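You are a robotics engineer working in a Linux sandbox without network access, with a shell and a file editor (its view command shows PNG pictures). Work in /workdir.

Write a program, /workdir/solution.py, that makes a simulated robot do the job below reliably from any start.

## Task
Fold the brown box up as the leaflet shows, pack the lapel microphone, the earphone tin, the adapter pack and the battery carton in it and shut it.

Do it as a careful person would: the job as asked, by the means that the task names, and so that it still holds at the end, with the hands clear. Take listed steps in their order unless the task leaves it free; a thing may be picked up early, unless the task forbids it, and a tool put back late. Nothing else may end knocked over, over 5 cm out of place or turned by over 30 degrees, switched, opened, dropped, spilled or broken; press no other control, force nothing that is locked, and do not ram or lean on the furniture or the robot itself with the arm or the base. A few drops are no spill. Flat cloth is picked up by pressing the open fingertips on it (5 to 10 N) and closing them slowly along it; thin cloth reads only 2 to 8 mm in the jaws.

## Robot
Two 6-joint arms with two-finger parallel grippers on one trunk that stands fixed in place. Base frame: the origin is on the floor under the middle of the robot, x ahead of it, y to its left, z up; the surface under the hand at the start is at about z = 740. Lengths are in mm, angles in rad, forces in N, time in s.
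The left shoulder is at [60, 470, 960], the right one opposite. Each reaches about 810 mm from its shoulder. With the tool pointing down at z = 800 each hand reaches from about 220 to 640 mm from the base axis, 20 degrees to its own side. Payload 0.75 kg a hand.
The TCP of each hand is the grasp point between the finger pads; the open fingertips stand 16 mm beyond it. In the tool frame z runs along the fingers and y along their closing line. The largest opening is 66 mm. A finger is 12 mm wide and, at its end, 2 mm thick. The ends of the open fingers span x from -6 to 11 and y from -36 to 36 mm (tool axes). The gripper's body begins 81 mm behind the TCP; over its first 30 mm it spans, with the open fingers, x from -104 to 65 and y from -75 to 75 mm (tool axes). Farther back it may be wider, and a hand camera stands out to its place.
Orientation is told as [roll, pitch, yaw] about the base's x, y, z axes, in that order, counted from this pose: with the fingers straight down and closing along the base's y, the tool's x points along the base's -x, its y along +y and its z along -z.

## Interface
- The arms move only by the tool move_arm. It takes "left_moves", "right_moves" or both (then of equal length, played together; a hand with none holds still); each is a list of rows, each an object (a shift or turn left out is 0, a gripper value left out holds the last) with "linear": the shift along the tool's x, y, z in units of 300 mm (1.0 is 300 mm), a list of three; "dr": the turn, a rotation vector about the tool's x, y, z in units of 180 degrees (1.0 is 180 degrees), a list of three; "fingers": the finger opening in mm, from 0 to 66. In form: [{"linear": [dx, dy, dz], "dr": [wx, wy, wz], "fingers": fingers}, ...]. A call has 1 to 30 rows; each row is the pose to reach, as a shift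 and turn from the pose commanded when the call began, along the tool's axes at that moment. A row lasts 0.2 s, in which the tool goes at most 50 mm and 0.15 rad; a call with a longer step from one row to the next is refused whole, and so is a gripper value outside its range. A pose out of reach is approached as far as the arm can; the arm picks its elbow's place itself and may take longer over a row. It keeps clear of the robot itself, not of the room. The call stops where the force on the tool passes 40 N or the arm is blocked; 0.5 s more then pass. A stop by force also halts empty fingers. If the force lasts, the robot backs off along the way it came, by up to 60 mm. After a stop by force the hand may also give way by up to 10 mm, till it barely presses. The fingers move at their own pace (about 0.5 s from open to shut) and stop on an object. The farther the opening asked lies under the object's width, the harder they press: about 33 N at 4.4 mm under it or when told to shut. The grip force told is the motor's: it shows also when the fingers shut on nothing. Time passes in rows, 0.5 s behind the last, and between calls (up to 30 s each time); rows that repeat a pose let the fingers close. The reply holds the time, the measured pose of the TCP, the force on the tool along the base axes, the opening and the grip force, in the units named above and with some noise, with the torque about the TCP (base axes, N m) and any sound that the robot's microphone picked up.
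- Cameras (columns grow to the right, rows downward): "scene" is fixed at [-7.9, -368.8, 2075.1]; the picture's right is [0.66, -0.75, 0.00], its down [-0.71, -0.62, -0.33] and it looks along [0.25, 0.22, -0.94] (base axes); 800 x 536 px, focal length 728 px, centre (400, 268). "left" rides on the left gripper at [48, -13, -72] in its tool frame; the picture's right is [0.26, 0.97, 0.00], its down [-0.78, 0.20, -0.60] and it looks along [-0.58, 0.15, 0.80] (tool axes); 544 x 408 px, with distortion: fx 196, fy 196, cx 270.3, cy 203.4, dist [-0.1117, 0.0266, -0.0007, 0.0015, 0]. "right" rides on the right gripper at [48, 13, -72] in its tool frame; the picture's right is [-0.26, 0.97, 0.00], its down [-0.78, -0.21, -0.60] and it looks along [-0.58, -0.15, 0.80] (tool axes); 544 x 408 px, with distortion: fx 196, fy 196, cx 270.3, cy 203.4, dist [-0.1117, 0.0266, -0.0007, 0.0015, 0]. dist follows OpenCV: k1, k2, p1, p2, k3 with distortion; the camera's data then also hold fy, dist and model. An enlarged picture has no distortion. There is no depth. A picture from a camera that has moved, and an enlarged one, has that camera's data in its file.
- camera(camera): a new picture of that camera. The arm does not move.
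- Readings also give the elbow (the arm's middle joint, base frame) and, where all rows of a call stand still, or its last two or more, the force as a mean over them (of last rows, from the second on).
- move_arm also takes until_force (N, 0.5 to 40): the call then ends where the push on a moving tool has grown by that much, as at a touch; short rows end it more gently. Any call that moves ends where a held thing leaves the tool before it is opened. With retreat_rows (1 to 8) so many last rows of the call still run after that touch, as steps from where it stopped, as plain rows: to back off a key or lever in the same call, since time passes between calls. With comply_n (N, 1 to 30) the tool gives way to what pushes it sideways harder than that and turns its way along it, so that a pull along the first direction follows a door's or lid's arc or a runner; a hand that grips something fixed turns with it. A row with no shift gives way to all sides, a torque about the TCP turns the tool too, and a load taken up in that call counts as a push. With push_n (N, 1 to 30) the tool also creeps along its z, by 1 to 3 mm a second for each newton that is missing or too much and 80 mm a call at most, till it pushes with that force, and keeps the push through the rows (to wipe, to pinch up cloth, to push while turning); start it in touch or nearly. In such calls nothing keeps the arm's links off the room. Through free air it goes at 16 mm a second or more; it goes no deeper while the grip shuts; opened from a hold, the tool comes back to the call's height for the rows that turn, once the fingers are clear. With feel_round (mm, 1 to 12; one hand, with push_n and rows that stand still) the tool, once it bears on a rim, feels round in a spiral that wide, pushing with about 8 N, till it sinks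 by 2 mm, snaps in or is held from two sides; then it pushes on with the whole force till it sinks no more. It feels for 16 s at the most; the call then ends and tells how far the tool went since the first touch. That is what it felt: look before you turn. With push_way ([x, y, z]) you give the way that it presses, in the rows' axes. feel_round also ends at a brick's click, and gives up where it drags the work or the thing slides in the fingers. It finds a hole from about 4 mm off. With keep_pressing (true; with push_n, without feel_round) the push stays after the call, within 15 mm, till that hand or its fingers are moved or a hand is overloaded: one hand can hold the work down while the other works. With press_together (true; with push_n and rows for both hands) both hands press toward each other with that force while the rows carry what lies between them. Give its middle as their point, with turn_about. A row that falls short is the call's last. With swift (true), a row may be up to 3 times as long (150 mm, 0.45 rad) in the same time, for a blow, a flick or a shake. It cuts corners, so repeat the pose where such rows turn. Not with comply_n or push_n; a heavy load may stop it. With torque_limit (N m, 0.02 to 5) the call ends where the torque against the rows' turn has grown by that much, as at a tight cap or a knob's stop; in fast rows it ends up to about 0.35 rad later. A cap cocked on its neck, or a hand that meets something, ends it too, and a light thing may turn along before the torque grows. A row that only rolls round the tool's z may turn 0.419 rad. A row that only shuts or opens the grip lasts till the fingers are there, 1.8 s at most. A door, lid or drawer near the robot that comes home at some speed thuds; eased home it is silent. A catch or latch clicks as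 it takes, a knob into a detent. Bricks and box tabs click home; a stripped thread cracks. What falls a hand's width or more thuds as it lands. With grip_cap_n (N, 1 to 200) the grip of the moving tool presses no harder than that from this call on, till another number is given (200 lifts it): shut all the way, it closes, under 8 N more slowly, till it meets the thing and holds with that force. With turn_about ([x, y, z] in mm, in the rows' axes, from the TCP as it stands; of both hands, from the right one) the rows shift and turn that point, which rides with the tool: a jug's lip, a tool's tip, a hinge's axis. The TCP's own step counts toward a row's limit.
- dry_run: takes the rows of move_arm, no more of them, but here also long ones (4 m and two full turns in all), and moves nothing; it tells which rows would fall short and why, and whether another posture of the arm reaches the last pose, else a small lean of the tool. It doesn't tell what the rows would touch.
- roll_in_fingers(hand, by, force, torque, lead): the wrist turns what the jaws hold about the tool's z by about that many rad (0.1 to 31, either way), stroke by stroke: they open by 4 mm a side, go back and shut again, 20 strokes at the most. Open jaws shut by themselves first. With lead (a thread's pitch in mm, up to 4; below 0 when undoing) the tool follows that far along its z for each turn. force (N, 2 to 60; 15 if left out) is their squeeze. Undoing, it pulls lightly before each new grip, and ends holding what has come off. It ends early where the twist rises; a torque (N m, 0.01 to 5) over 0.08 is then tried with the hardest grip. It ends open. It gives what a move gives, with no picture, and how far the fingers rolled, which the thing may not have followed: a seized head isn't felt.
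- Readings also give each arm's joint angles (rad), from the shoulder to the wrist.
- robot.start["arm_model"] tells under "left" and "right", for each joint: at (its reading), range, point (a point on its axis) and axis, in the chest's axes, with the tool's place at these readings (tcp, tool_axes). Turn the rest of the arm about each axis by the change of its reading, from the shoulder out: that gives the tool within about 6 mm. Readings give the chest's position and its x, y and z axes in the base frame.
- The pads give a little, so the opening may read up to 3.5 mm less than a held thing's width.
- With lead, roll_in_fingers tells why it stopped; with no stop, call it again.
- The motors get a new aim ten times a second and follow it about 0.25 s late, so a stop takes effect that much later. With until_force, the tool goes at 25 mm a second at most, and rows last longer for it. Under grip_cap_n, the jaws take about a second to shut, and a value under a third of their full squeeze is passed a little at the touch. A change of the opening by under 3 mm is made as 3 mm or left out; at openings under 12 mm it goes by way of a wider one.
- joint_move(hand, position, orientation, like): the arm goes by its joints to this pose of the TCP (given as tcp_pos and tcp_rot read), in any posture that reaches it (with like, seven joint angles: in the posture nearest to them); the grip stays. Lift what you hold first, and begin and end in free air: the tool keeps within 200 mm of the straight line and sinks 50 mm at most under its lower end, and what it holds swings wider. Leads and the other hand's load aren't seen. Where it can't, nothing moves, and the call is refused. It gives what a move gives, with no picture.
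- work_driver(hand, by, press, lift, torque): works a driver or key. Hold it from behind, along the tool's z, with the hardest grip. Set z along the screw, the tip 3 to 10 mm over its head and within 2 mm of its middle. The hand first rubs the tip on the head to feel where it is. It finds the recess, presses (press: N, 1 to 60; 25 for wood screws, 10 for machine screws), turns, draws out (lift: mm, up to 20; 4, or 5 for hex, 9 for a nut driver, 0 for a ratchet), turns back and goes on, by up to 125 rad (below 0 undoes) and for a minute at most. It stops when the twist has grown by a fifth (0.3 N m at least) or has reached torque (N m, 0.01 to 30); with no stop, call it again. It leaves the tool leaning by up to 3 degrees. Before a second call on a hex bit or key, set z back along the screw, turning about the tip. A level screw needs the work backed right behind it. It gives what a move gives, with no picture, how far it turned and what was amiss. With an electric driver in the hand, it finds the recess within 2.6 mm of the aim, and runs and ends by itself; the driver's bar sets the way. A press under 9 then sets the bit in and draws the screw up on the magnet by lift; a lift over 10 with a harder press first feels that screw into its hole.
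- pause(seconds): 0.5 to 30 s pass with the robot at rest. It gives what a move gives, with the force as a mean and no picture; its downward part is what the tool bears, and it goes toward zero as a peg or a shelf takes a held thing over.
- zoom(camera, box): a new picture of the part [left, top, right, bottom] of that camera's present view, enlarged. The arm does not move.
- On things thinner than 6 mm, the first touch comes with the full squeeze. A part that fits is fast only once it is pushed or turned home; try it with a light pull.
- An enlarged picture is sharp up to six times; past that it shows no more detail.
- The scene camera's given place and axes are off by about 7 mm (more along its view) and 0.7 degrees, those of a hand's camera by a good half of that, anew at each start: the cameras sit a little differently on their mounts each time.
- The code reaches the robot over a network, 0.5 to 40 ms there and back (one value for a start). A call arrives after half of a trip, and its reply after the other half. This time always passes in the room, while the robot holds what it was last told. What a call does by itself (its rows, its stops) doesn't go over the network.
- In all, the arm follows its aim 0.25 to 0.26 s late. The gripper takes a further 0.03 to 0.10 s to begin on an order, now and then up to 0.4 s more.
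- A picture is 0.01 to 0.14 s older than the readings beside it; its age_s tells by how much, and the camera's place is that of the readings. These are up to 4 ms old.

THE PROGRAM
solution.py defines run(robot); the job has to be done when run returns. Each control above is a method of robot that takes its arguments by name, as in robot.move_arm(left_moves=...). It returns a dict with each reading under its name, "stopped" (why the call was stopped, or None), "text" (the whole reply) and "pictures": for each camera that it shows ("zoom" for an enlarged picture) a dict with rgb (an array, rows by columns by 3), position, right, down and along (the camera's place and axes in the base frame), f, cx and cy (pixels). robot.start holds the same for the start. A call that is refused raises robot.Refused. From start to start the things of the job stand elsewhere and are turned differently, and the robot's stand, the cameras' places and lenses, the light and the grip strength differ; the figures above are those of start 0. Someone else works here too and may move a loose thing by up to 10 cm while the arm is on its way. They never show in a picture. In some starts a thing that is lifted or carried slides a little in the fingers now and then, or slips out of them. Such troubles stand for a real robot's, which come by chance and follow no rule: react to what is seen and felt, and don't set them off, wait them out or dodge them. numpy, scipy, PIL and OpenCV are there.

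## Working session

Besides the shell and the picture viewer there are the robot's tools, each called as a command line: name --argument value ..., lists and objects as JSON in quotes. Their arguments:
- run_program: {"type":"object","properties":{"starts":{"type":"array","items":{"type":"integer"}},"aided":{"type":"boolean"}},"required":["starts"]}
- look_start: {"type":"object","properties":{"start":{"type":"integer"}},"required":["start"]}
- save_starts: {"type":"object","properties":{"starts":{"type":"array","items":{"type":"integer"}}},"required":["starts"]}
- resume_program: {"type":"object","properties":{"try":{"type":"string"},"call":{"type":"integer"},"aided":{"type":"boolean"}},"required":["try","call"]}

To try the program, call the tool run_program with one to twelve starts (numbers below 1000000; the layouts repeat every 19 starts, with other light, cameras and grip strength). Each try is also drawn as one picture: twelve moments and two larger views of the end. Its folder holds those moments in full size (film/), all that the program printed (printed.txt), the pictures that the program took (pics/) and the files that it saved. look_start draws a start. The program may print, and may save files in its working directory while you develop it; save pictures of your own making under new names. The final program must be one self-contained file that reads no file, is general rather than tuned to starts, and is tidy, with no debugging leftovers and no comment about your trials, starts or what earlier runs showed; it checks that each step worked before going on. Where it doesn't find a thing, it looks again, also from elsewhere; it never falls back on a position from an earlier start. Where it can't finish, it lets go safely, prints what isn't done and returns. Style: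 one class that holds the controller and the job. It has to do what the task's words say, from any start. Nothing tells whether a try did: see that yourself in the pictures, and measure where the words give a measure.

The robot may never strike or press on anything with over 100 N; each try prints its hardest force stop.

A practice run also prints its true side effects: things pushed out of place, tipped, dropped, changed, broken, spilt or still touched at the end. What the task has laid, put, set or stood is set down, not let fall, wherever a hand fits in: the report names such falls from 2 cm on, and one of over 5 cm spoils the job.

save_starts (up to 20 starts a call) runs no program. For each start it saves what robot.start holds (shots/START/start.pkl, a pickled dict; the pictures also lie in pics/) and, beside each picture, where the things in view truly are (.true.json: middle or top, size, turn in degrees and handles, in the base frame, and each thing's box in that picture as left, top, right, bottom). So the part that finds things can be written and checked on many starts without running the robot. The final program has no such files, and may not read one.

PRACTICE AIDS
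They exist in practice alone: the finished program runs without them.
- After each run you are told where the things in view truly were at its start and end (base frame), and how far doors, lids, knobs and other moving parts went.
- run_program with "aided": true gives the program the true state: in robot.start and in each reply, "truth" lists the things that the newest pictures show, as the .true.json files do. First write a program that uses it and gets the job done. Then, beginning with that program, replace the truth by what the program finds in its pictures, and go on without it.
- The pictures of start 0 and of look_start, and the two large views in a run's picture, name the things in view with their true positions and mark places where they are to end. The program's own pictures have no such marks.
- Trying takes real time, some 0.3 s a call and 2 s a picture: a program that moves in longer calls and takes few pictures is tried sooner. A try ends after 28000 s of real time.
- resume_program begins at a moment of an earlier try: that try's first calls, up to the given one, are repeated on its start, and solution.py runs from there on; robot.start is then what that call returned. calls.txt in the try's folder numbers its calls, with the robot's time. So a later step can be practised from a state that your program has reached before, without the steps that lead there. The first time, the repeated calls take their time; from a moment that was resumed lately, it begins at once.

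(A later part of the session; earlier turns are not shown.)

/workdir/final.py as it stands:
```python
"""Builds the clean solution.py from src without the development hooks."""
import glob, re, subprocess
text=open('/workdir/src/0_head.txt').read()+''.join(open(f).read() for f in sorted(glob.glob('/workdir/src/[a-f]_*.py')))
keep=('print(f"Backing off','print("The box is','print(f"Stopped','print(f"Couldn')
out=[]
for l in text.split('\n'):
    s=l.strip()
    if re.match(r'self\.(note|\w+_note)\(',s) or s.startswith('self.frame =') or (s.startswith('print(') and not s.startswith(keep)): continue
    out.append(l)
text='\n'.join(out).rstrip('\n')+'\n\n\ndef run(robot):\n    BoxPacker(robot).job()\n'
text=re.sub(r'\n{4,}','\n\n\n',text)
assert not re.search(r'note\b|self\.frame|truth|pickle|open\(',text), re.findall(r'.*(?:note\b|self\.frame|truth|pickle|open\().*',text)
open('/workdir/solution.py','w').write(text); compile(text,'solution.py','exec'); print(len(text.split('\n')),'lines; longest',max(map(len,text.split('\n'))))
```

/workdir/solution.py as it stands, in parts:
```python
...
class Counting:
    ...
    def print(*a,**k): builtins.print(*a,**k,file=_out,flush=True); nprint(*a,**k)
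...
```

```bash
cd /workdir && cat src/e_goods.py src/e_lid.py
```

```text
    # -------- the goods

    def find(self, name):
        """Looks for a thing with the scene camera and, unless that shows it clearly, with the right
        hand's: first near where it was or in front of the box, then all over the table."""
        near = self.goods[name][:3, 3] if name in self.goods else carry(self.box, [0, -220, 10])
        for reach in (330, 330, 900):
            picture = self.look_down(np.array([near, carry(self.box, [0, 0, 10])]), reach - 100)
            found = find_thing(picture, self.scene_camera, GOODS[name], near, reach)
            self.find_note(name, picture, self.scene_camera, found)
            if found and found[0] < 0.8:
                self.goods[name] = found[1]
            elif not self.guarded(partial(self.study, name, found[1][:3, 3] if found else near)):
                continue
            self.first_seen.setdefault(name, self.goods[name])
            return
        raise GiveUp(f"the {name} is nowhere to be seen")

    def study(self, name, near):
        """Looks at a thing from several sides, as it may lean on something or lie on its side. Tells
        whether it was seen."""
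        thing, views = GOODS[name], []
        for distance, style in ((170, (15, 0, 0)), (130, (20, 90, 90)), (130, (25, 60, -70)), (260, (10, 0, 30))):
            if distance > 200 and len(views) > 1:
                break
            picture, camera = self.look_from("right", np.r_[near[:2], TABLE + 20], distance, style)
            found = find_thing(picture, camera, thing, near)
            self.find_note(name, picture, camera, found)
            if found:
                views.append(found)
                near = found[1][:3, 3]
        self.swing(right=self.within_reach("right", shift([0, 0, 60]) @ self.target("right")))
        self.park()
        if not views:
            return False
        planes, start = np.concatenate([view[2] for view in views]), min(views, key=lambda view: view[0])[1]
        tips = [rx(0.6), rx(-0.6), ry(0.6), ry(-0.6), rx(np.pi / 2), ry(np.pi / 2)]
        tipped = min((fit_thing(thing, planes, start @ pose(R, [0, 0, 12]), range(6)) for R in tips), key=lambda fit: fit[0])
        flat = fit_thing(thing, planes, start, (0, 1, 5))
        self.goods[name] = flat[1] if flat[0] < tipped[0] + 0.35 else tipped[1]
        print("  study", name, round(flat[0], 2), round(tipped[0], 2), (inv(self.box) @ self.goods[name])[:3].round(2).tolist())
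        return True

    def inside(self, name):
        return (abs(carry(inv(self.box), self.goods[name][:3, 3])) < [82, 76, 29]).all()

    def wall_gap(self, tip, opening):
        """How far the fingers stay from the tray's walls."""
        fingers = np.concatenate([(FINGER[::5] + [0, opening / 2, 0]) * [1, s, 1] for s in (1, -1)])
        x, y, z = carry(inv(self.box) @ tip, fingers).T
        return np.maximum(abs(np.maximum(abs(x) - 96, np.maximum(y - 88, -88 - y))) - 4, z - 51).min()

    def grasp(self, name):
        """How to take a thing as it lies to its place in the box or, if it doesn't lie flat, back to
        where it was: the fingertips' poses at both ends, and the thing's width between them."""
        thing, G = GOODS[name], self.goods[name]
        frame, width = jaws_frame(thing, G)
        if lies_flat(G):
            there = self.box @ shift([*thing.spot, CARD + thing.size[2] / 2])
        else:
            up = frame[:3, :3].T @ G[:3, 2] * np.sign(G[2, 2])
            there = pose(rotmat(unit([up[1], -up[0], 0]) * min(np.arccos(up[2]), 0.65)), self.first_seen[name][:3, 3])
            there[2, 3] += FOOT + 2 - carry(there @ inv(frame) @ G, body(thing, True))[:, 2].min()

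        def ends(style):
            lean, out, flip = style
            R = ry(-np.radians(out)) @ rx(np.radians(lean)) @ rz(flip * np.pi / 2) @ DOWN
            return [T @ pose(R, [0, 6 * np.tan(np.radians(lean)), -3]) for T in (frame, there)]

        outs = (0, 4, 8, 12, -6, 18, -12, -18) if width != thing.size[2] else (0, 15, -15, 30, -30)
        styles = [(lean, out, flip) for out in outs for lean in (*range(0, 40, 4), *range(-6, -40, -6)) for flip in (1, -1)]
        styles.sort(key=lambda k: max(2 - min(self.wall_gap(T, width + 12) for T in ends(k)), 0) // 2)
        return *ends(self.easiest("right", lambda k: [shift([0, 0, z]) @ T for T in ends(k) for z in (0, 65)], styles)), width

    def approach(self, name):
        """Brings the right hand over a thing and makes sure by its camera how that lies. Gives the grasp."""
        studied = not lies_flat(self.goods[name])
        for _ in range(4):
            pick = self.grasp(name)[0]
            self.swing(fingers={"right": 66}, right=self.within_reach("right", shift([0, 0, 20]) @ pick @ shift([0, 0, -75])))
            if studied:
                return self.grasp(name)
            picture, camera = self.look_now("right")
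            found = find_thing(picture, camera, GOODS[name], pick[:3, 3])
            self.find_note(name, picture, camera, found)
            if found and found[0] < 0.9:
                moved, self.goods[name] = apart(found[1], self.goods[name])[0], found[1]
                if moved < 25:
                    return self.grasp(name)
            else:
                self.swing(right=self.within_reach("right", shift([0, 0, 60]) @ self.target("right")))
                studied = self.study(name, (found[1] if found else pick)[:3, 3])
                if not studied:
                    break
        raise Upset(f"the {name} is not where it seemed to be")

    def fetch(self, name):
        """Picks a thing up and sets it down as its grasp says, going low till it has to cross a wall."""
        def above(T, z):
            return shift([0, 0, z]) @ T

        self.set_down.discard(name)
        pick, place, width = self.approach(name)
        flat, gate = lies_flat(self.goods[name]), 110 + GOODS[name].size[1] / 2
        self.swing(fingers={"right": min(width + 18, 66)}, right=above(pick, 65))
        self.glide(right=above(pick, 24))
        self.settle("right")
        picture, camera = self.look_now("right")
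        found = find_thing(picture, camera, GOODS[name], pick[:3, 3])
        self.find_note(name, picture, camera, found)
        if flat and found and found[0] < 0.9 and apart(found[1], self.goods[name])[0] > 9:
            self.goods[name] = found[1]
            raise Upset(f"the {name} has been moved")
        self.glide(speed=40, right=pick)
        self.note("right", "at " + name)
        if self.tip("right")[2, 3] > pick[2, 3] + 7:
            raise Upset(f"a finger has come down on the {name}")
        self.settle("right", tries=1)
        if abs(self.grip("right", 0, 25) - width + 1) > 6:
            raise Upset(f"the jaws have missed the {name}")
        way = [above(pick, 64), above(place, 64)]
        if flat and carry(inv(self.box), pick[:3, 3])[1] < -gate:
            before = shift((-gate - GOODS[name].spot[1]) * self.box[:3, 1]) @ place
            way = [above(pick, 28), above(before, 30), above(before, 64), way[-1]]
        self.carrying = True
        try:
            self.glide(speed=80, right=way[:-1])
            self.check_box()
            self.glide(speed=80, right=[way[-1], above(place, 14)])
            self.settle("right", tries=2)
            self.glide(speed=20, right=above(place, -1))
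        except Upset:
            if self.grip("right", 0, 25) < width - 7:
                raise
            if apart(self.tip("right"), place)[0] > 18:
                self.glide(right=above(self.target("right"), max(pick[2, 3] + 64 - self.target("right")[2, 3], 0)))
                self.glide(speed=60, right=[above(pick, 64), above(pick, 1)])
                raise
        finally:
            self.carrying = False
        self.note("right", "down")
        if flat and self.reply["right_gripper_width"] > width - 7:
            self.set_down.add(name)
        self.grip("right", min(width + 10, 66))
        self.goods[name] = place @ inv(pick) @ self.goods[name]
        self.glide(right=above(place, 75))
        self.park()

    # -------- the tray as a whole

    def take_side(self, boxes):
        """The right hand takes the tray's near side by its faces. Gives the hand's poses for some poses of the tray."""
        def plan(style):
            poses = [pose(rz(yaw_of(box)) @ aim(*style), carry(box, [-96.5, 5, 27])) for box in boxes]
            return [shift([0, 0, 80]) @ poses[0], *poses]

        above, *poses = plan(self.easiest("right", plan, [(lean, 90, roll) for lean in range(6, 37, 6) for roll in (90, -90)]))
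        self.swing(fingers={"right": 36}, right=above)
        self.check_box()
        self.glide(right=poses[0])
        self.settle("right")
        self.grip("right", 0, 16)
        self.note("right", "pinched")
        return poses

    def leave_side(self):
        self.grip("right", 30, 16)
        self.note("right", "open")
        self.glide(right=self.within_reach("right", shift([0, 0, 90]) @ self.target("right")))
        self.grip("right", 66)
        self.park()

    def tow(self, goal):
        """Draws the tray over the table to a pose."""
        self.glide(speed=50, right=self.take_side([blend(self.box, goal, f) for f in np.linspace(0, 1, 5)]))
        self.settle("right", tries=2)
        self.box = goal
        self.note("right", "towed")
        self.leave_side()

    def tip_tray(self):
        """Tips the tray while the left hand holds the back wall down. Set down again, the tray lifts
        the back wall and the lid off the table."""
        crease = self.crease("back wall")
        self.hold("left", 40, 118, 40, -82)
        poses = self.take_side([crease @ pose(ry(a), 0) @ inv(crease) @ self.box for a in np.radians(np.linspace(0, 52, 8))])
        self.glide(speed=40, right=poses[1:])
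        self.note("right", "up")
        self.wait(6)
        self.glide(speed=60, right=poses[:1:-1])
        self.note("right", "back")
        self.lift_off("left")
        self.glide(speed=40, right=poses[1::-1])
        self.angle["back wall"] = 16.0
        self.leave_side()

    # -------- the lid

    def twist(self, panel, out, along, upto, skews):
        """Takes a panel of the raised lid by its faces, `out` and `along` from its crease, and turns it
        about that. The fingers point at the crease, but for a skew toward one of its ends."""
        def pinching(angle, style):
            side, skew = style
            R = rz(np.radians(skew)) @ np.column_stack([[0, -side, 0], [0, 0, side], [-1, 0, 0]])
            return self.standing(panel, {panel: angle}) @ pose(R, [out, along, 0])

        def path(style):
            poses = [pinching(a, style) for a in (*np.linspace(self.angle[panel], upto, 10), *np.linspace(upto, sprung_back(upto), 4)[1:])]
            before, after = [T @ shift([0, 0, -50]) for T in (poses[0], poses[-1])]
            return [shift([-10, 40, 45]) @ before, before, *poses, after, shift([-10, 40, 45]) @ after]

        way = path(self.easiest("left", path, [(side, skew) for skew in skews for side in (-1, 1)]))
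        coming, turning, easing, leaving = way[:3], way[3:12], way[12:15], way[15:]
        self.swing(fingers={"left": 40}, left=coming[0])
        self.glide(left=coming[1:])
        self.settle("left", tries=2)
        self.note("left", "round", self.crease(panel))
        if not 0.7 < self.grip("left", 0) < 10:
            raise Upset(f"the jaws have missed the {panel}")
        self.note("left", f"pinched {self.reply['left_gripper_width']}", self.crease(panel))
        self.glide(speed=40, left=turning)
        self.note("left", "turned", self.crease(panel))
        self.wait(8)
        self.glide(speed=60, left=easing)
        self.grip("left", 24)
        self.note("left", "open", self.crease(panel))
        self.glide(left=leaving)
        self.angle[panel] = sprung_back(upto)

    def pushing(self, panel, angles, lean, out):
        """Pose with both open fingertips on a panel's outside. A lean above 0 is the left hand's, from behind the box."""
        R = self.box[:3, :3] @ aim(lean, -90, -90 * np.sign(lean))
        return pose(R, self.behind(panel, angles, R, 1, out, 0))

    def push_lid(self, upto):
        """The left hand takes the back wall up and the lid over to an angle. Gives the poses it went through.
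        It pushes as near to the back wall as it can, or the lid's own crease would give first."""
        def pushing(back, lid):
            out = np.interp(back, [16, 40, 80], [184, 152, 97])
            panel, out = ("flap", out - width_of("lid")) if self.angle["flap"] < 20 else ("lid", min(out, 152))
            return self.pushing(panel, {"back wall": back, "lid": lid}, np.interp(back + lid, [70, 154], [62, 54]), out)

        poses = [pushing(back, self.angle["lid"]) for back in np.linspace(self.angle["back wall"], 90, 6)]
        poses += [pushing(90, lid) for lid in np.arange(upto, self.angle["lid"], -10)[::-1]]
        behind = shift(-70 * poses[0][:3, 2]) @ poses[0]
        self.swing(fingers={"left": 66}, left=shift([0, 0, 70]) @ behind)
        self.glide(left=[shift([0, 0, -6]) @ T for T in (behind, poses[0])])
        self.glide(speed=80, left=poses)
        return poses

    def back_up(self, hand, wall):
        """Sets both open fingertips against a wall's outside, so that the box can't slide that way."""
        stop = self.pushing(wall, {wall: 90}, -42 * MIRROR[hand], 34)
        away = self.crease(wall)[:3, 0]
        self.glide(fingers={hand: 66}, **{hand: [shift(35 * away + [0, 0, 60]) @ stop, shift(12 * away) @ stop]})
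        self.settle(hand)
        self.glide(speed=20, **{hand: stop})
        self.note(hand, "stop")

    def shut(self):
        crease = self.crease("front wall")

        def outside(panel, angles, out):
            return carry(inv(crease) @ self.standing(panel, angles), [out, 0, -CARD / 2])[::2]

        def tucking(lid, flap, side):
            """The right hand's pose and opening with one fingertip on the lid and one on the flap."""
            angles = {"back wall": 89, "lid": lid, "flap": flap}
            return self.astride(crease, side, 0, outside("lid", angles, 144), outside("flap", angles, np.interp(lid, [70, 80], [27, 20])))

        rest = self.angle["flap"]
        stages = [(62, rest - 12), (62, rest), (62, 75), (62, 90), (62, 102), (63, 112), (67, 112), (71, 111), (75, 108), (79, 103)]
        side = self.easiest("right", lambda k: [tucking(*stage, k)[0] for stage in stages], [k for k, _ in self.either_way("right", crease, [0])])
        poses, openings = zip(*[tucking(*stage, side) for stage in stages])
        self.swing(right=shift([0, -40, 90]) @ self.pushing("front wall", {}, -42, 34))
        self.check_box()
        self.back_up("right", "front wall")
        self.push_lid(62)
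        self.note("left", "over")
        self.angle.update({"back wall": 90.0, "lid": 62.0})
        before = shift(45 * crease[:3, 0] + [0, 0, 30]) @ poses[0]
        self.glide(right=shift(50 * crease[:3, 0] + [0, 0, 50]) @ self.target("right"))
        self.swing(right=before)
        self.glide(fingers={"right": openings[0]}, right=shift([0, 0, 18]) @ poses[0])
        self.settle("right")
        self.glide(speed=30, right=poses[0])
        self.note("right", "on lid")
        self.glide(left=shift(-60 * crease[:3, 0] + [0, 0, 25]) @ self.target("left"))
        self.back_up("left", "back wall")
        self.frame = None
        self.follow("right", poses[1:6], openings[1:6], limit=8)
        self.insist("right", 8, 1.5)
        self.follow("right", poses[6:], openings[6:], limit=8)
        pressing = [(80, -28, 38), (80.5, -22, 45), (81, -10, 52), (82, 2, 56), (84, 12, 58), (88, 12, 58), (91.5, 12, 58)]
        poses = [self.finger_at(crease, side, tilt, 0, *outside("lid", {"back wall": 89, "lid": lid}, 144), -opening / 2) for lid, tilt, opening in pressing]
        self.follow("right", poses, [opening for *_, opening in pressing], limit=8)
        self.insist("right", 12, 1.5)
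        self.note("right", "pressed")
        self.wait(5)
        self.glide(left=shift(-20 * crease[:3, 0]) @ self.target("left"))
        self.angle.update({"back wall": 88.0, "lid": 92.0, "flap": 87.0})
        self.let_go(*HANDS)
```

```bash
cd /workdir && cat src/f_job.py src/dev.py; cat mk.sh e15.py
```

```text
    # -------- the steps

    def prise_front(self, squeeze):
        self.hold("left", -10, 48, 35, -82)
        held = self.prise("right", self.crease("wall top"), 52.8, squeeze + 2, upto=32, back=7, inward=0, clinch=24)
        self.angle["inner wall"] = 14.0 * held
        self.let_go("left")
        return held

    def prise_side(self, end, squeeze):
        panel = end + " side"
        self.hold("right", 0, -115, 35, 82)
        held = self.prise("left", self.crease(panel, 66 * ENDS[end]), width_of(panel), squeeze)
        self.angle[panel] = 15.0 * held
        self.let_go("right")
        return held

    def fold_side(self, end):
        s = ENDS[end]
        self.hold("right", 0, -48, 35, 82, force=16)
        self.fold_over(end + " side", 66 * s, 157 + s, [(s, tilt, -s * skew) for tilt in (-24, -18, -12, -6, 0) for skew in (10, 20, 30, 40)])
        self.angle.update({f"{end} front ear": -38.0, f"{end} back ear": -38.0})
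        self.let_go("right")

    def turn_ear_in(self, end, which):
        holder, s = ("left", 1) if which == "front" else ("right", -1)
        self.hold(holder, 0, 48 * s, 35, -82 * s)
        self.fold_ear(end, which)
        self.let_go(holder)

    def fold_front(self, move):
        self.hold("left", -10, 48, 35, -82, force=16)
        move()
        self.let_go("left")

    def hold_tray(self):
        self.hold("right", -20, -10, 32, 85, 180, force=14)

    def raise_back_wall(self):
        self.hold_tray()
        poses = self.push_lid(12)
        self.note("left", "up")
        self.wait(6)
        self.note("left", "held")
        self.glide(left=poses[:1:-1] + [poses[2] @ shift([0, 0, -110])])
        self.angle["back wall"] = 39.0
        self.let_go("right")

    def fold_wing(self, end):
        """It takes two holds: the one that reaches a flat wing would meet the lid before the wing is far enough over."""
        panel, s = end + " wing", ENDS[end]
        self.hold_tray()
        if self.angle[panel] < 58:
            self.twist(panel, 30, 54 * s, 120, (78 * s, 82 * s, 86 * s))
        else:
            self.twist(panel, 31, 57 * s, 157 if self.angle[panel] < 75 else 162, (66 * s, 70 * s, 62 * s))
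        self.let_go("right")

    def fold_flap(self):
        self.hold_tray()
        self.twist("flap", 20, 0, 100, (10, 5, 15, 20, 70))
        self.let_go("right")

    # -------- doing a step till it has worked

    def guarded(self, step):
        """Gives what a step gives or, if something upsets it, backs off and gives None."""
        try:
            return step()
        except Upset as why:
            print(f"Backing off: {why}")
            self.back_off()
            return None

    def attempt(self, step, *outcomes):
        """One go at a step, with the box at its place, and a look at what came of it. Gives what the step gives."""
        if self.angle["lid"] < 60 and self.astray(22, 6):
            self.bring_to(self.place)
        self.step_note(step)
        result = self.guarded(step)
        self.see(*outcomes)
        return result

    def until(self, done, step, what, *outcomes, tries=4):
        for _ in range(tries):
            if done():
                return
            self.attempt(step, *outcomes)
        if not done():
            raise GiveUp(f"{what} didn't work")

    def astray(self, mm, degrees):
        return np.greater(apart(self.box, self.place), (mm, np.radians(degrees))).any()

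    def bring_to(self, place):
        """Brings the box to a place. Sliding the blank, it aims the turn beyond that by what the fingertips may slip."""
        self.place = place
        for weight, beyond in ((9, 0.25), (11, 0.4), (13, 0.6), (14, 0.8), (14, 1), (14, 1)):
            if self.astray(12, 3.5):
                self.step_note(self.tow if self.locked else self.slide)
                aimed = place @ pose(rz(-beyond * yaw_of(self.box)), 0)
                self.guarded(partial(self.tow, place) if self.locked else partial(self.slide, aimed, weight))
                self.see()
        if self.astray(35, 10):
            raise GiveUp("the box won't slide to where both hands reach it")

    def prise_up(self, panel, prise):
        """Raises a flat panel a little, squeezing harder whenever its edge has slipped out of the jaws."""
        for squeeze in (14, 16, 18):
            if self.angle[panel] > 20 or self.attempt(partial(prise, squeeze)):
                return

    def fold_up(self, panel, least, fold, prise):
        """Folds a panel till it rests at an angle, prising it anew where the finger didn't get under it."""
        for _ in range(4):
            self.attempt(fold)
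            if self.angle[panel] > least:
                return
            if self.angle[panel] < 25:
                prise()
        if self.angle[panel] < least - 6:
            raise GiveUp(f"the {panel} won't stay folded")

    def back_off(self):
        """Lets go of whatever the jaws have, lifts the hands, the holding one last, and parks them.
        A finger that is caught is drawn back along itself."""
        caught = []
        for hand in sorted(HANDS, key=lambda h: h == self.holder):
            if hand == self.holder:
                self.holder = None
            opening = self.reply[hand + "_gripper_width"]
            for opening, back in ((min(opening + 12, 66) * (opening > 1), 0), (opening, 50), (66, 50), (0, 50)):
                try:
                    self.send({hand: [self.wanted[hand]] * 3}, {hand: opening}, {hand: [0, 0, 0]})
                    out = self.target(hand) @ shift([0, 0, -back])
                    self.glide(speed=60, **{hand: [out, self.within_reach(hand, shift([0, 0, max(TABLE + 130 - out[2, 3], 0)]) @ out)]})
                    self.park(hand)
                    self.grip(hand, 66)
                    break
                except Upset:
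                    continue
            else:
                caught.append(hand)
        if caught:
            raise GiveUp(f"the {caught[0]} hand is caught")

    # -------- the job

    def middle_of_strip(self):
        """The x at which the hands have room for the box between the table's edge and the leaflet."""
        foot, slope = self.leaflet
        return max(min(430, foot + 160 * slope - 185), self.table_edge[0] + 80)

    def fold_tray(self):
        self.bring_to(shift([self.middle_of_strip(), 90, TABLE]))
        angle = self.angle
        prises = {end: partial(self.prise_up, end + " side", partial(self.prise_side, end)) for end in ENDS}
        for prise in prises.values():
            prise()
        for end, prise in prises.items():
            self.fold_up(end + " side", 87, partial(self.fold_side, end), prise)
        for which in ("front", "back"):
            for end in ENDS:
                ear = f"{end} {which} ear"
                self.until(lambda: angle[ear] > 75, partial(self.turn_ear_in, end, which), "folding the " + ear)
        prise = partial(self.prise_up, "inner wall", self.prise_front)
        prise()
        self.fold_up("front wall", 40, partial(self.fold_front, self.raise_front_wall), prise)
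        self.until(lambda: angle["front wall"] > 82 and "click" in self.sounds, partial(self.fold_front, self.roll_front_wall),
                   "locking the front wall", dict(zip(FRONT, (56, 55, 25))))
        angle.update(LOCKED)
        self.seen, self.locked = dict(angle), tuple(LOCKED)

    def fold_back_wall(self):
        self.bring_to(shift([self.middle_of_strip(), -55, TABLE]))
        self.until(lambda: self.angle["back wall"] > 12, self.tip_tray, "lifting the lid")
        self.until(lambda: self.angle["back wall"] + self.angle["lid"] > 30, self.raise_back_wall, "raising the back wall",
                   {"back wall": 24.0, "lid": 24.0})

    def fold_rims(self):
        for end in ("far", "near"):
            wing, fold = end + " wing", partial(self.fold_wing, end)
            self.until(lambda: self.angle[wing] > 80, fold, "folding the " + wing, tries=6)
            if self.angle[wing] < 87:
                self.attempt(fold)
        self.until(lambda: self.angle["flap"] > 48, self.fold_flap, "folding the flap")

    def pack(self):
        def packed(name):
            self.find(name)
            return name in self.set_down and self.inside(name)

        for _ in range(2):
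            for name in GOODS:
                self.until(partial(packed, name), partial(self.fetch, name), "packing the " + name, tries=5)

    def shut_lid(self):
        self.until(lambda: self.angle["lid"] > 85 and self.angle["back wall"] > 82, self.shut, "shutting the lid",
                   {"back wall": 50.0, "lid": 44.0, "flap": 68.0})

    def survey(self):
        if not any(self.guarded(lambda: self.find_blank() and self.calibrate()) for _ in range(3)):
            raise GiveUp("the flat blank can't be made out")
        self.learn_room()
        self.see()

    def job(self):
        """Does the stages in turn. If one can't be done, lets go and says what is left."""
        stages = [(self.survey, "finding the blank"), (self.fold_tray, "folding the sides, the ears and the front wall"),
                  (self.fold_back_wall, "raising the back wall"), (self.fold_rims, "folding the lid's wings and flap"),
                  (self.pack, "packing the goods"), (self.shut_lid, "shutting the lid")]
        try:
            while stages:
                stages[0][0]()
                stages.pop(0)
            print("The box is folded, packed and shut.")
        except Exception as why:
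            self.fail_note()
            print(f"Stopped: {why}. Not done: {'; '.join(what for _, what in stages)}.")
            try:
                self.back_off()
            except (GiveUp, self.robot.Refused) as trouble:
                print(f"Couldn't get clear: {trouble}.")

import pickle, os
from PIL import Image
np.set_printoptions(precision=2, suppress=True, linewidth=220)
LOG=[]; OWNER=[]; KNOWN={}; SHOWN={}
class Counting:
    def __init__(s, robot, n=0): s._r=robot; s.n=n; s.start=robot.start; s.Refused=robot.Refused
    def __getattr__(s, name):
        f=getattr(s._r,name)
        def call(**kw):
            s.n+=1; r=f(**kw); s.last=r; KNOWN.update(true_angles(r))
            for l in r.get('text','').split('\n'):
                if any(w in l.lower() for w in ('sound','click','thud','heard','crack')): print('SOUND',s.n,l,[k for k in r if 'sound' in k or 'hear' in k])
            if name=='move_arm' and OWNER: LOG.append((s.n,{h:OWNER[0].command[h].copy() for h in HANDS},{k:v for k,v in r.items() if k not in('text','pictures')}))
            return r
        return call
def save(b, tag, quiet=False):
    d={k:v for k,v in b.__dict__.items() if k!='robot'}; d['reply']={k:v for k,v in b.reply.items() if k!='pictures'}
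    d['KNOWN']=dict(KNOWN); d.pop('note',None)
    pickle.dump((b.robot.n,d),open(f'state_{b.robot.n}.pkl','wb')); quiet or print('== saved',tag,'call',b.robot.n,'t',b.reply['t'])
def begin(robot, state=None):
    if state is None: OWNER.append(BoxPacker(Counting(robot))); return OWNER[0]
    n,d=pickle.load(open('/workdir/runs/'+state,'rb')); b=BoxPacker.__new__(BoxPacker); b.holder=b.frame=None; b.trim={h:np.zeros(3) for h in HANDS}; b.push={h:np.zeros(3) for h in HANDS}; b.angle={p:0.0 for p in PANELS if p!='floor'}; KNOWN.update(d.pop('KNOWN',{})); b.__dict__.update(d); b.robot=Counting(robot,n); OWNER.append(b); return b
def angles(r):
    return {short(t['name']):t['now'] for t in r.get('truth',[]) if 'now' in t and abs(t['now'])>0.5}
def boxtruth(r):
    return [(t['centre'],t['yaw'],t['tilt']) for t in r.get('truth',[]) if t['name']=='brown box']
def show(b,h,tag=''):
    T=inv(b.box)@b.tip(h); W=inv(b.box)@b.target(h)
    print(tag,h[0],'tip',T[:3,3].round(1),'err',(T[:3,3]-W[:3,3]).round(1),'F',b.reply[h+'_wrist_force'],angles(b.robot.last),boxtruth(b.robot.last))
def hsnap(b,h,tag):
    pic,q=b.look(h); Image.fromarray(pic['rgb']).save(f's_{b.robot.n:03d}_{tag}.png'); print('  hsnap',b.robot.n,tag,angles(b.robot.last))

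PIV={'left side':(-96.5,0),'left back ear':(-121.9,88.3),'back wall':(0,91.6),'left front ear':(-121.9,-88.3),'front wall':(0,-91.6),'left lid wing':(-92,227.3),'right lid wing':(92,227.3),'wall top':(0,-140.5),'lid':(0,140.5),'inner wall':(0,-147.4),'right side':(96.5,0),'right front ear':(121.9,-88.3),'right back ear':(121.9,88.3),'lid flap':(0,314)}
def true_box(r):
    T={t['name']:t for t in r['truth']}; A=[(0,0)]; Q=[T['brown box']['centre'][:2]]
    for k,v in PIV.items():
        t=T.get('brown box '+k)
        if t and abs(t['pivot'][2]-741.5)<1.6 and abs(np.hypot(*np.subtract(t['pivot'][:2],Q[0]))-np.hypot(*v))<2: A.append(v); Q.append(t['pivot'][:2])
    A=np.array(A,float); Q=np.array(Q,float); a=A-A.mean(0); q=Q-Q.mean(0)
    th=np.arctan2((a[:,0]*q[:,1]-a[:,1]*q[:,0]).sum(),(a*q).sum()) if len(A)>2 else np.radians(T['brown box']['yaw'])
    return pose(rz(th),np.r_[Q.mean(0)-rz(th)[:2,:2]@A.mean(0),TABLE])

def short(n): return n[10:].replace('left','near').replace('right','far').replace('lid wing','wing').replace('lid flap','flap')
def live(b): return bool(getattr(b.robot,'last',{}).get('truth')) and any(t['name']=='brown box' for t in b.robot.last['truth'])
def true_angles(r): return {short(t['name']):t['now'] for t in r.get('truth',[]) if 'now' in t and t['name'].startswith('brown box')}
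def note(b,h,tag,frame=None):
    if mocked(b): return
    B=b.C@true_box(b.robot.last) if live(b) and hasattr(b,'C') else b.box
    F=B if frame is None else B@inv(b.box)@frame; w=b.reply[h+'_gripper_width']; T=inv(F)@b.tip(h); e=(inv(F)@b.tip(h)-inv(F)@b.target(h))[:3,3]
    D=inv(b.box)@B; a={k:v for k,v in KNOWN.items() if abs(v-SHOWN.get(k,b.angle[k]))>0.9}; SHOWN.update(a); tilt=[t['tilt'] for t in b.robot.last.get('truth',[]) if t['name']=='brown box']
    tips=sorted([carry(T,[0,s*w/2,0]).round().astype(int).tolist() for s in ((1,-1) if w>4 else (0,))])
    nprint(f"  [{b.robot.n}] {h[0]} {tag}",*tips,'e',e.round().astype(int),'w%.0f g%.0f'%(w,b.reply[h+'_grip_force']),a,'box',D[:2,3].round().astype(int),round(np.degrees(yaw_of(D)),1),*([f'tilt {tilt[0]}'] if tilt and tilt[0] else []),*[l for l in b.reply['text'].split('\n') if 'sound' in l.lower() or 'click' in l.lower()])
BoxPacker.sounds=''; BoxPacker.carrying=False; BoxPacker.note=note; BoxPacker.frame=None
import builtins, sys
if os.getcwd()!='/workdir':
    _out=open('out.txt','w')
    _notes=open('notes.txt','w')
    def nprint(*a,**k): builtins.print(*a,**k,file=_notes,flush=True)
    def print(*a,**k): builtins.print(*a,**k,file=_out,flush=True); nprint(*a,**k)
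else: nprint=print
def stop_note(b):
    r=b.reply; why=r['stopped'] or [l for l in r['text'].split('\n') if 'reach' in l]
    if 'left the tool' in str(why): nprint('  slip',b.robot.n); return
    print('STOP',b.robot.n,str(why)[:170],*[(h,np.degrees(b.read_joints(h)).round().astype(int).tolist(),r[h+'_wrist_force'],carry(inv(b.box),b.tip(h)[:3,3]).round().tolist()) for h in HANDS])
BoxPacker.stop_note=stop_note

def mocked(b): return isinstance(b.robot._r,tuple(globals().get('MOCKS',())))
def step_note(b,step):
    f=getattr(step,'func',step); b.tag='_'.join([f.__name__]+[getattr(a,'__name__',str(a)).replace(' ','_') for a in getattr(step,'args',())])
    save(b,'',quiet=True); print('STEP',b.tag,b.robot.n)
def see_note(b,pic,camera,guesses,wrong,box,angle):
    d=dict(pic=pic,camera=camera,before=b.box.copy(),guesses=guesses,box=box,angle=angle,joints={h:b.read_joints(h)+b.zero[h] for h in HANDS},lines=(b.table_edge,b.leaflet),locked=b.locked,brown=b.brown_room,scene={k:v for k,v in b.scene.items() if k!='rgb'}); err=''
    if 'truth' in b.robot.start:
        r=b.robot.last if live(b) else b.robot.camera(camera='scene')
        if live(b):
            B=true_box(r)
            if not hasattr(b,'C'): b.C=box@inv(B)
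            D=inv(b.C@B)@box; d['true']=(b.C@B,dict(KNOWN))
            err={k:round(v) for k,v in KNOWN.items() if abs(v-angle[k])>4}
            if apart(D,np.eye(4))[0]>2.5: err['xy']=D[:2,3].round().tolist()
    n=f'{b.robot.n:03d}_{b.tag}'; pickle.dump(d,open(f'w_{n}.pkl','wb')); Image.fromarray(pic['rgb']).save(f's_{n}.png')
    print('SEE',b.robot.n,b.tag,box[:2,3].round(),round(np.degrees(yaw_of(box)),1),{k:round(float(v),1) for k,v in angle.items() if abs(v)>0.6},'|',f'misfit {wrong:.2f}' if wrong>0.015 else '',f'TRUE {err}' if err else '')
def check_note(b,pic,box,gain):
    d,a=apart(box,b.box)
    if d>5 or a>0.04: print('  check',b.robot.n,round(d),round(np.degrees(a),1),'gain',round(gain)); Image.fromarray(pic['rgb']).save(f's_{b.robot.n:03d}_check.png')
def find_note(b,name,pic,camera,found):
    T=[t for t in b.robot.last.get('truth',[]) if t['name']==name]
    pickle.dump(dict(pic=pic,camera=camera,name=name,truth=T,C=getattr(b,'C',None),box=b.box),open(f'f_{b.robot.n:03d}.pkl','wb')); Image.fromarray(pic['rgb']).save(f's_{b.robot.n:03d}_find.png')
    print('  find',b.robot.n,name,'hand' if 'dist' in pic else 'scene',*([round(found[0],2),(inv(b.box)@found[1])[:2,3].round(),round(np.degrees(yaw_of(inv(b.box)@found[1])))] if found else [None]),*[('TRUE',carry(inv(b.box)@b.C,t['centre']).round().tolist(),t['tilt']) for t in T if t['tilt']>2 or not found or np.linalg.norm(carry(b.C,t['centre'])-found[1][:3,3])>5])
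BoxPacker.tag='flat'
for f in (step_note,see_note,check_note,find_note): setattr(BoxPacker,f.__name__,f)
def fail_note(b):
    import traceback; print('FAILED',b.robot.n,traceback.format_exc()[-700:])
BoxPacker.fail_note=fail_note
#!/bin/bash
cd /workdir; cat src/[a-c]_*.py $(ls src/[d-g]_*.py 2>/dev/null) src/dev.py $1 > solution.py; cat src/[a-c]_*.py $(ls src/[d-g]_*.py 2>/dev/null) src/dev.py > lib.py; python3 -m py_compile solution.py
def run(robot):
    begin(robot).job()
```

```bash
cd /workdir && cp -r src tmp/src_090 && cp solution.py tmp/dev_090.py && python3 final.py && cp solution.py tmp/final_090_untidy.py && awk '{n=length($0); if(n>120)a++; if(n>130)b++; if(n>140)c++} END{print a,b,c}' solution.py && awk 'length($0)>130{print FILENAME":"FNR": "length($0)": "$0}' src/[a-f]_*.py | grep -v 'print(\|note(' ; cat ed.py
```

```text
1889 lines; longest 168
70 30 9
src/b_blank.py:34: 139:             ("front ear", end + " side", (122, -88.3), -90, [(143.8, -88.3), (143.8, -127.2), (134, -147.2), (100, -147.2), (100, -88.3)]),
src/b_blank.py:35: 131:             ("back ear", end + " side", (122, 88.3), 90, [(134.4, 145.2), (143.8, 126), (143.8, 88.3), (100, 88.3), (100, 145.2)]),
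src/b_blank.py:36: 158:             ("wing", "lid", (92, 227), 90 - 90 * s, [(133.3, 292.2), (133.3, 192.4), (122.5, 171.6), (109, 155.3), (99.5, 149.5), (92, 147.6), (92, 308.4)])]:
src/b_blank.py:211: 137:         rise = np.where(cv2.dilate(unseen, np.ones((7, 7), np.uint8)), np.nan, gaussian_filter(np.log(light + 12), (1, 3), order=(1, 0)))
src/b_fit.py:145: 151:     bends += [{"back wall": 1, "lid": -1.2}, {"front wall": 1, "wall top": -1}, {"front wall": 1, "wall top": -2}, {"wall top": 2, "inner wall": -2.2}]
src/c_core.py:110: 135:                 steps += [(i + (k + 1) // parts, {h: (blend(last[h], T, (k + 1) / parts), opening) for h, (T, opening) in row.items()})
src/c_core.py:117: 136:                     call[hand + "_moves"].append({"linear": (step[:3, 3] / 300).tolist(), "dr": (rotvec(step[:3, :3]) / np.pi).tolist(),
src/c_core.py:203: 138:         column, row = np.clip(project(self.scene, self.scene_camera, work), 0, np.array(self.scene["rgb"].shape[1::-1]) - 1).astype(int).T
src/c_core.py:204: 131:         poses = [pose(rz(np.arctan2(y - SHOULDER[hand][1], x - SHOULDER[hand][0])) @ DOWN, [x, y, z]) for x, y, z in PARKING[hand]]
src/c_core.py:205: 136:         hidden = [covered(self.scene, self.scene_camera, arm_shapes(hand, self.joints_for(hand, T)))[row, column].mean() for T in poses]
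src/c_core.py:265: 139:                 picture, camera = self.look_down(np.concatenate([self.box_corners(guess) for guess in guesses]), margin), self.scene_camera
src/d_fold.py:11: 134:         return min((z - TABLE).min(), np.maximum(x - STAND[0], z - STAND[1]).min(), (foot + slope * y + 0.55 * (z - TABLE) - x).min())
src/d_fold.py:68: 134:                 return [shift([0, 0, z]) @ M @ self.on_card(x, y, lean, heading, roll) for M in (np.eye(4), motion) for z in (0, 110)]
src/d_fold.py:96: 132:         return pose(R, carry(frame, [out, 0, up])) @ shift([np.sign(R[2, 0]) * HALF_TIP * min(abs(skew) / 3, 1), -side * offset, 0])
src/d_fold.py:117: 138:         style = self.easiest(hand, lambda k: [shift([0, 0, 70]) @ rolled(0, k)] + [rolled(a, k) for a in np.linspace(0, upto, 6)], styles)
src/d_fold.py:119: 135:         toward_shoulder = frame[:2, 0] @ unit(start[:2, 3] - SHOULDER[hand][:2]) > 0.3     # such a roll takes weight off the fingertip
src/d_fold.py:129: 146:         self.glide(speed=30, push={hand: [self.push[hand] - [0, 0, 6 * toward_shoulder]] * (len(poses) - 1) + [self.push[hand]]}, **{hand: poses})
src/d_fold.py:156: 132:         over = (points[:, 0] <= corners[:, 0].max()) & (points[:, 1] >= corners[:, 1].min()) & (points[:, 1] <= corners[:, 1].max())
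src/d_fold.py:165: 140:         root, _, edge = face = carry(inv(crease) @ self.standing(panel, angles), [[f * width_of(panel), 0, -CARD / 2] for f in (0, 0.5, 1)])
src/d_fold.py:235: 144:         first = self.easiest(hand, lambda k: [shift([0, 0, 70] + 16 * outward) @ sweeping(start, k), sweeping(45, k), sweeping(100, k)], styles)
src/d_fold.py:301: 137:             self.follow(hand, [shift([0, 0, z] - inward * crease[:3, 0]) @ beside for inward, z in ((7, 0), (14, 0), (16, 5), (23, 10))])
src/d_fold.py:308: 168:         self.glide(speed=60, push={hand: [0, 0, 0]}, **{hand: [shift([0, 0, 15] + 15 * crease[:3, 0]) @ poses[-1], shift([0, 0, 25] + 70 * crease[:3, 0]) @ poses[-1]]})
src/d_fold.py:338: 150:         style = self.easiest(hand, lambda k: [rolling(*stage, k)[0] for stage in stages], self.either_way(hand, crease, (10, 5, 0, 15, -10, 20, -20)))
src/e_lid.py:61: 139:             poses = [pinching(a, style) for a in (*np.linspace(self.angle[panel], upto, 10), *np.linspace(upto, sprung_back(upto), 4)[1:])]
src/e_lid.py:122: 138:             return self.astride(crease, side, 0, outside("lid", angles, 144), outside("flap", angles, np.interp(lid, [70, 80], [27, 20])))
src/e_lid.py:125: 132:         stages = [(62, rest - 12), (62, rest), (62, 75), (62, 90), (62, 102), (63, 112), (67, 112), (71, 111), (75, 108), (79, 103)]
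src/e_lid.py:126: 146:         side = self.easiest("right", lambda k: [tucking(*stage, k)[0] for stage in stages], [k for k, _ in self.either_way("right", crease, [0])])
src/e_lid.py:148: 157:         poses = [self.finger_at(crease, side, tilt, 0, *outside("lid", {"back wall": 89, "lid": lid}, 144), -opening / 2) for lid, tilt, opening in pressing]
src/f_job.py:22: 142:         self.fold_over(end + " side", 66 * s, 157 + s, [(s, tilt, -s * skew) for tilt in (-24, -18, -12, -6, 0) for skew in (10, 20, 30, 40)])
src/f_job.py:137: 136:                     self.glide(speed=60, **{hand: [out, self.within_reach(hand, shift([0, 0, max(TABLE + 130 - out[2, 3], 0)]) @ out)]})
def sub(f,a,b):
    f='/workdir/src/'+f; s=open(f).read(); assert s.count(a)==1,(f,a,s.count(a)); open(f,'w').write(s.replace(a,b))
def between(f,a,b,new):
    f='/workdir/src/'+f; s=open(f).read(); assert s.count(a)==1,(f,a,s.count(a)); i=s.index(a); j=s.index(b,i+1) if b else len(s); open(f,'w').write(s[:i]+new+s[j:])
```

```bash
cd /workdir && python3 - <<'E'
import ast,collections
src=open('solution.py').read(); t=ast.parse(src)
names=collections.Counter()
for n in ast.walk(t):
    if isinstance(n,ast.Name) and isinstance(n.ctx,ast.Load): names[n.id]+=1
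    if isinstance(n,ast.Attribute) and isinstance(n.ctx,ast.Load): names[n.attr]+=1
for n in ast.walk(t):
    if isinstance(n,(ast.FunctionDef,ast.ClassDef)):
        if names[n.name]==0: print('unused def',n.name)
        if isinstance(n,ast.FunctionDef):
            loads={m.id for m in ast.walk(n) if isinstance(m,ast.Name) and isinstance(m.ctx,ast.Load)}
            for m in ast.walk(n):
                if isinstance(m,ast.Name) and isinstance(m.ctx,ast.Store) and m.id not in loads and m.id!='_': print('unused var',n.name,m.id)
            for a in n.args.args:
                if a.arg not in loads and a.arg!='self': print('unused arg',n.name,a.arg)
    if isinstance(n,ast.Attribute) and isinstance(n.ctx,ast.Store) and names[n.attr]==0: print('unused attr',n.attr)
for n in t.body:
    if isinstance(n,ast.Assign):
        for m in ast.walk(n):
            if isinstance(m,ast.Name) and isinstance(m.ctx,ast.Store) and names[m.id]==0: print('unused global',m.id)
    if isinstance(n,(ast.Import,ast.ImportFrom)):
        for a in n.names:
            if names[(a.asname or a.name)]==0: print('unused import',a.name)
nodoc=[n.name for c in t.body for n in ([c] if isinstance(c,ast.FunctionDef) else c.body if isinstance(c,ast.ClassDef) else []) if isinstance(n,ast.FunctionDef) and not ast.get_docstring(n)]
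print(nodoc)
E
```

```text
unused def run
unused def __init__
unused global _
['rx', 'ry', 'rz', 'rotvec', 'rotmat', 'pose', 'shift', 'inv', 'carry', 'unit', 'blend', 'yaw_of', 'forward', 'mirrored', 'camera_pose', 'project', 'sample', 'slab_motions', 'lies_flat', '__init__', 'take', 'read_pose', 'read_joints', 'joints_for', 'box_corners', 'look_now', 'lift_off', 'park', 'wait', 'inside', 'leave_side', 'shut', 'prise_front', 'prise_side', 'fold_side', 'turn_ear_in', 'fold_front', 'hold_tray', 'raise_back_wall', 'fold_flap', 'until', 'astray', 'fold_tray', 'fold_back_wall', 'fold_rims', 'pack', 'shut_lid', 'survey', 'run']
```

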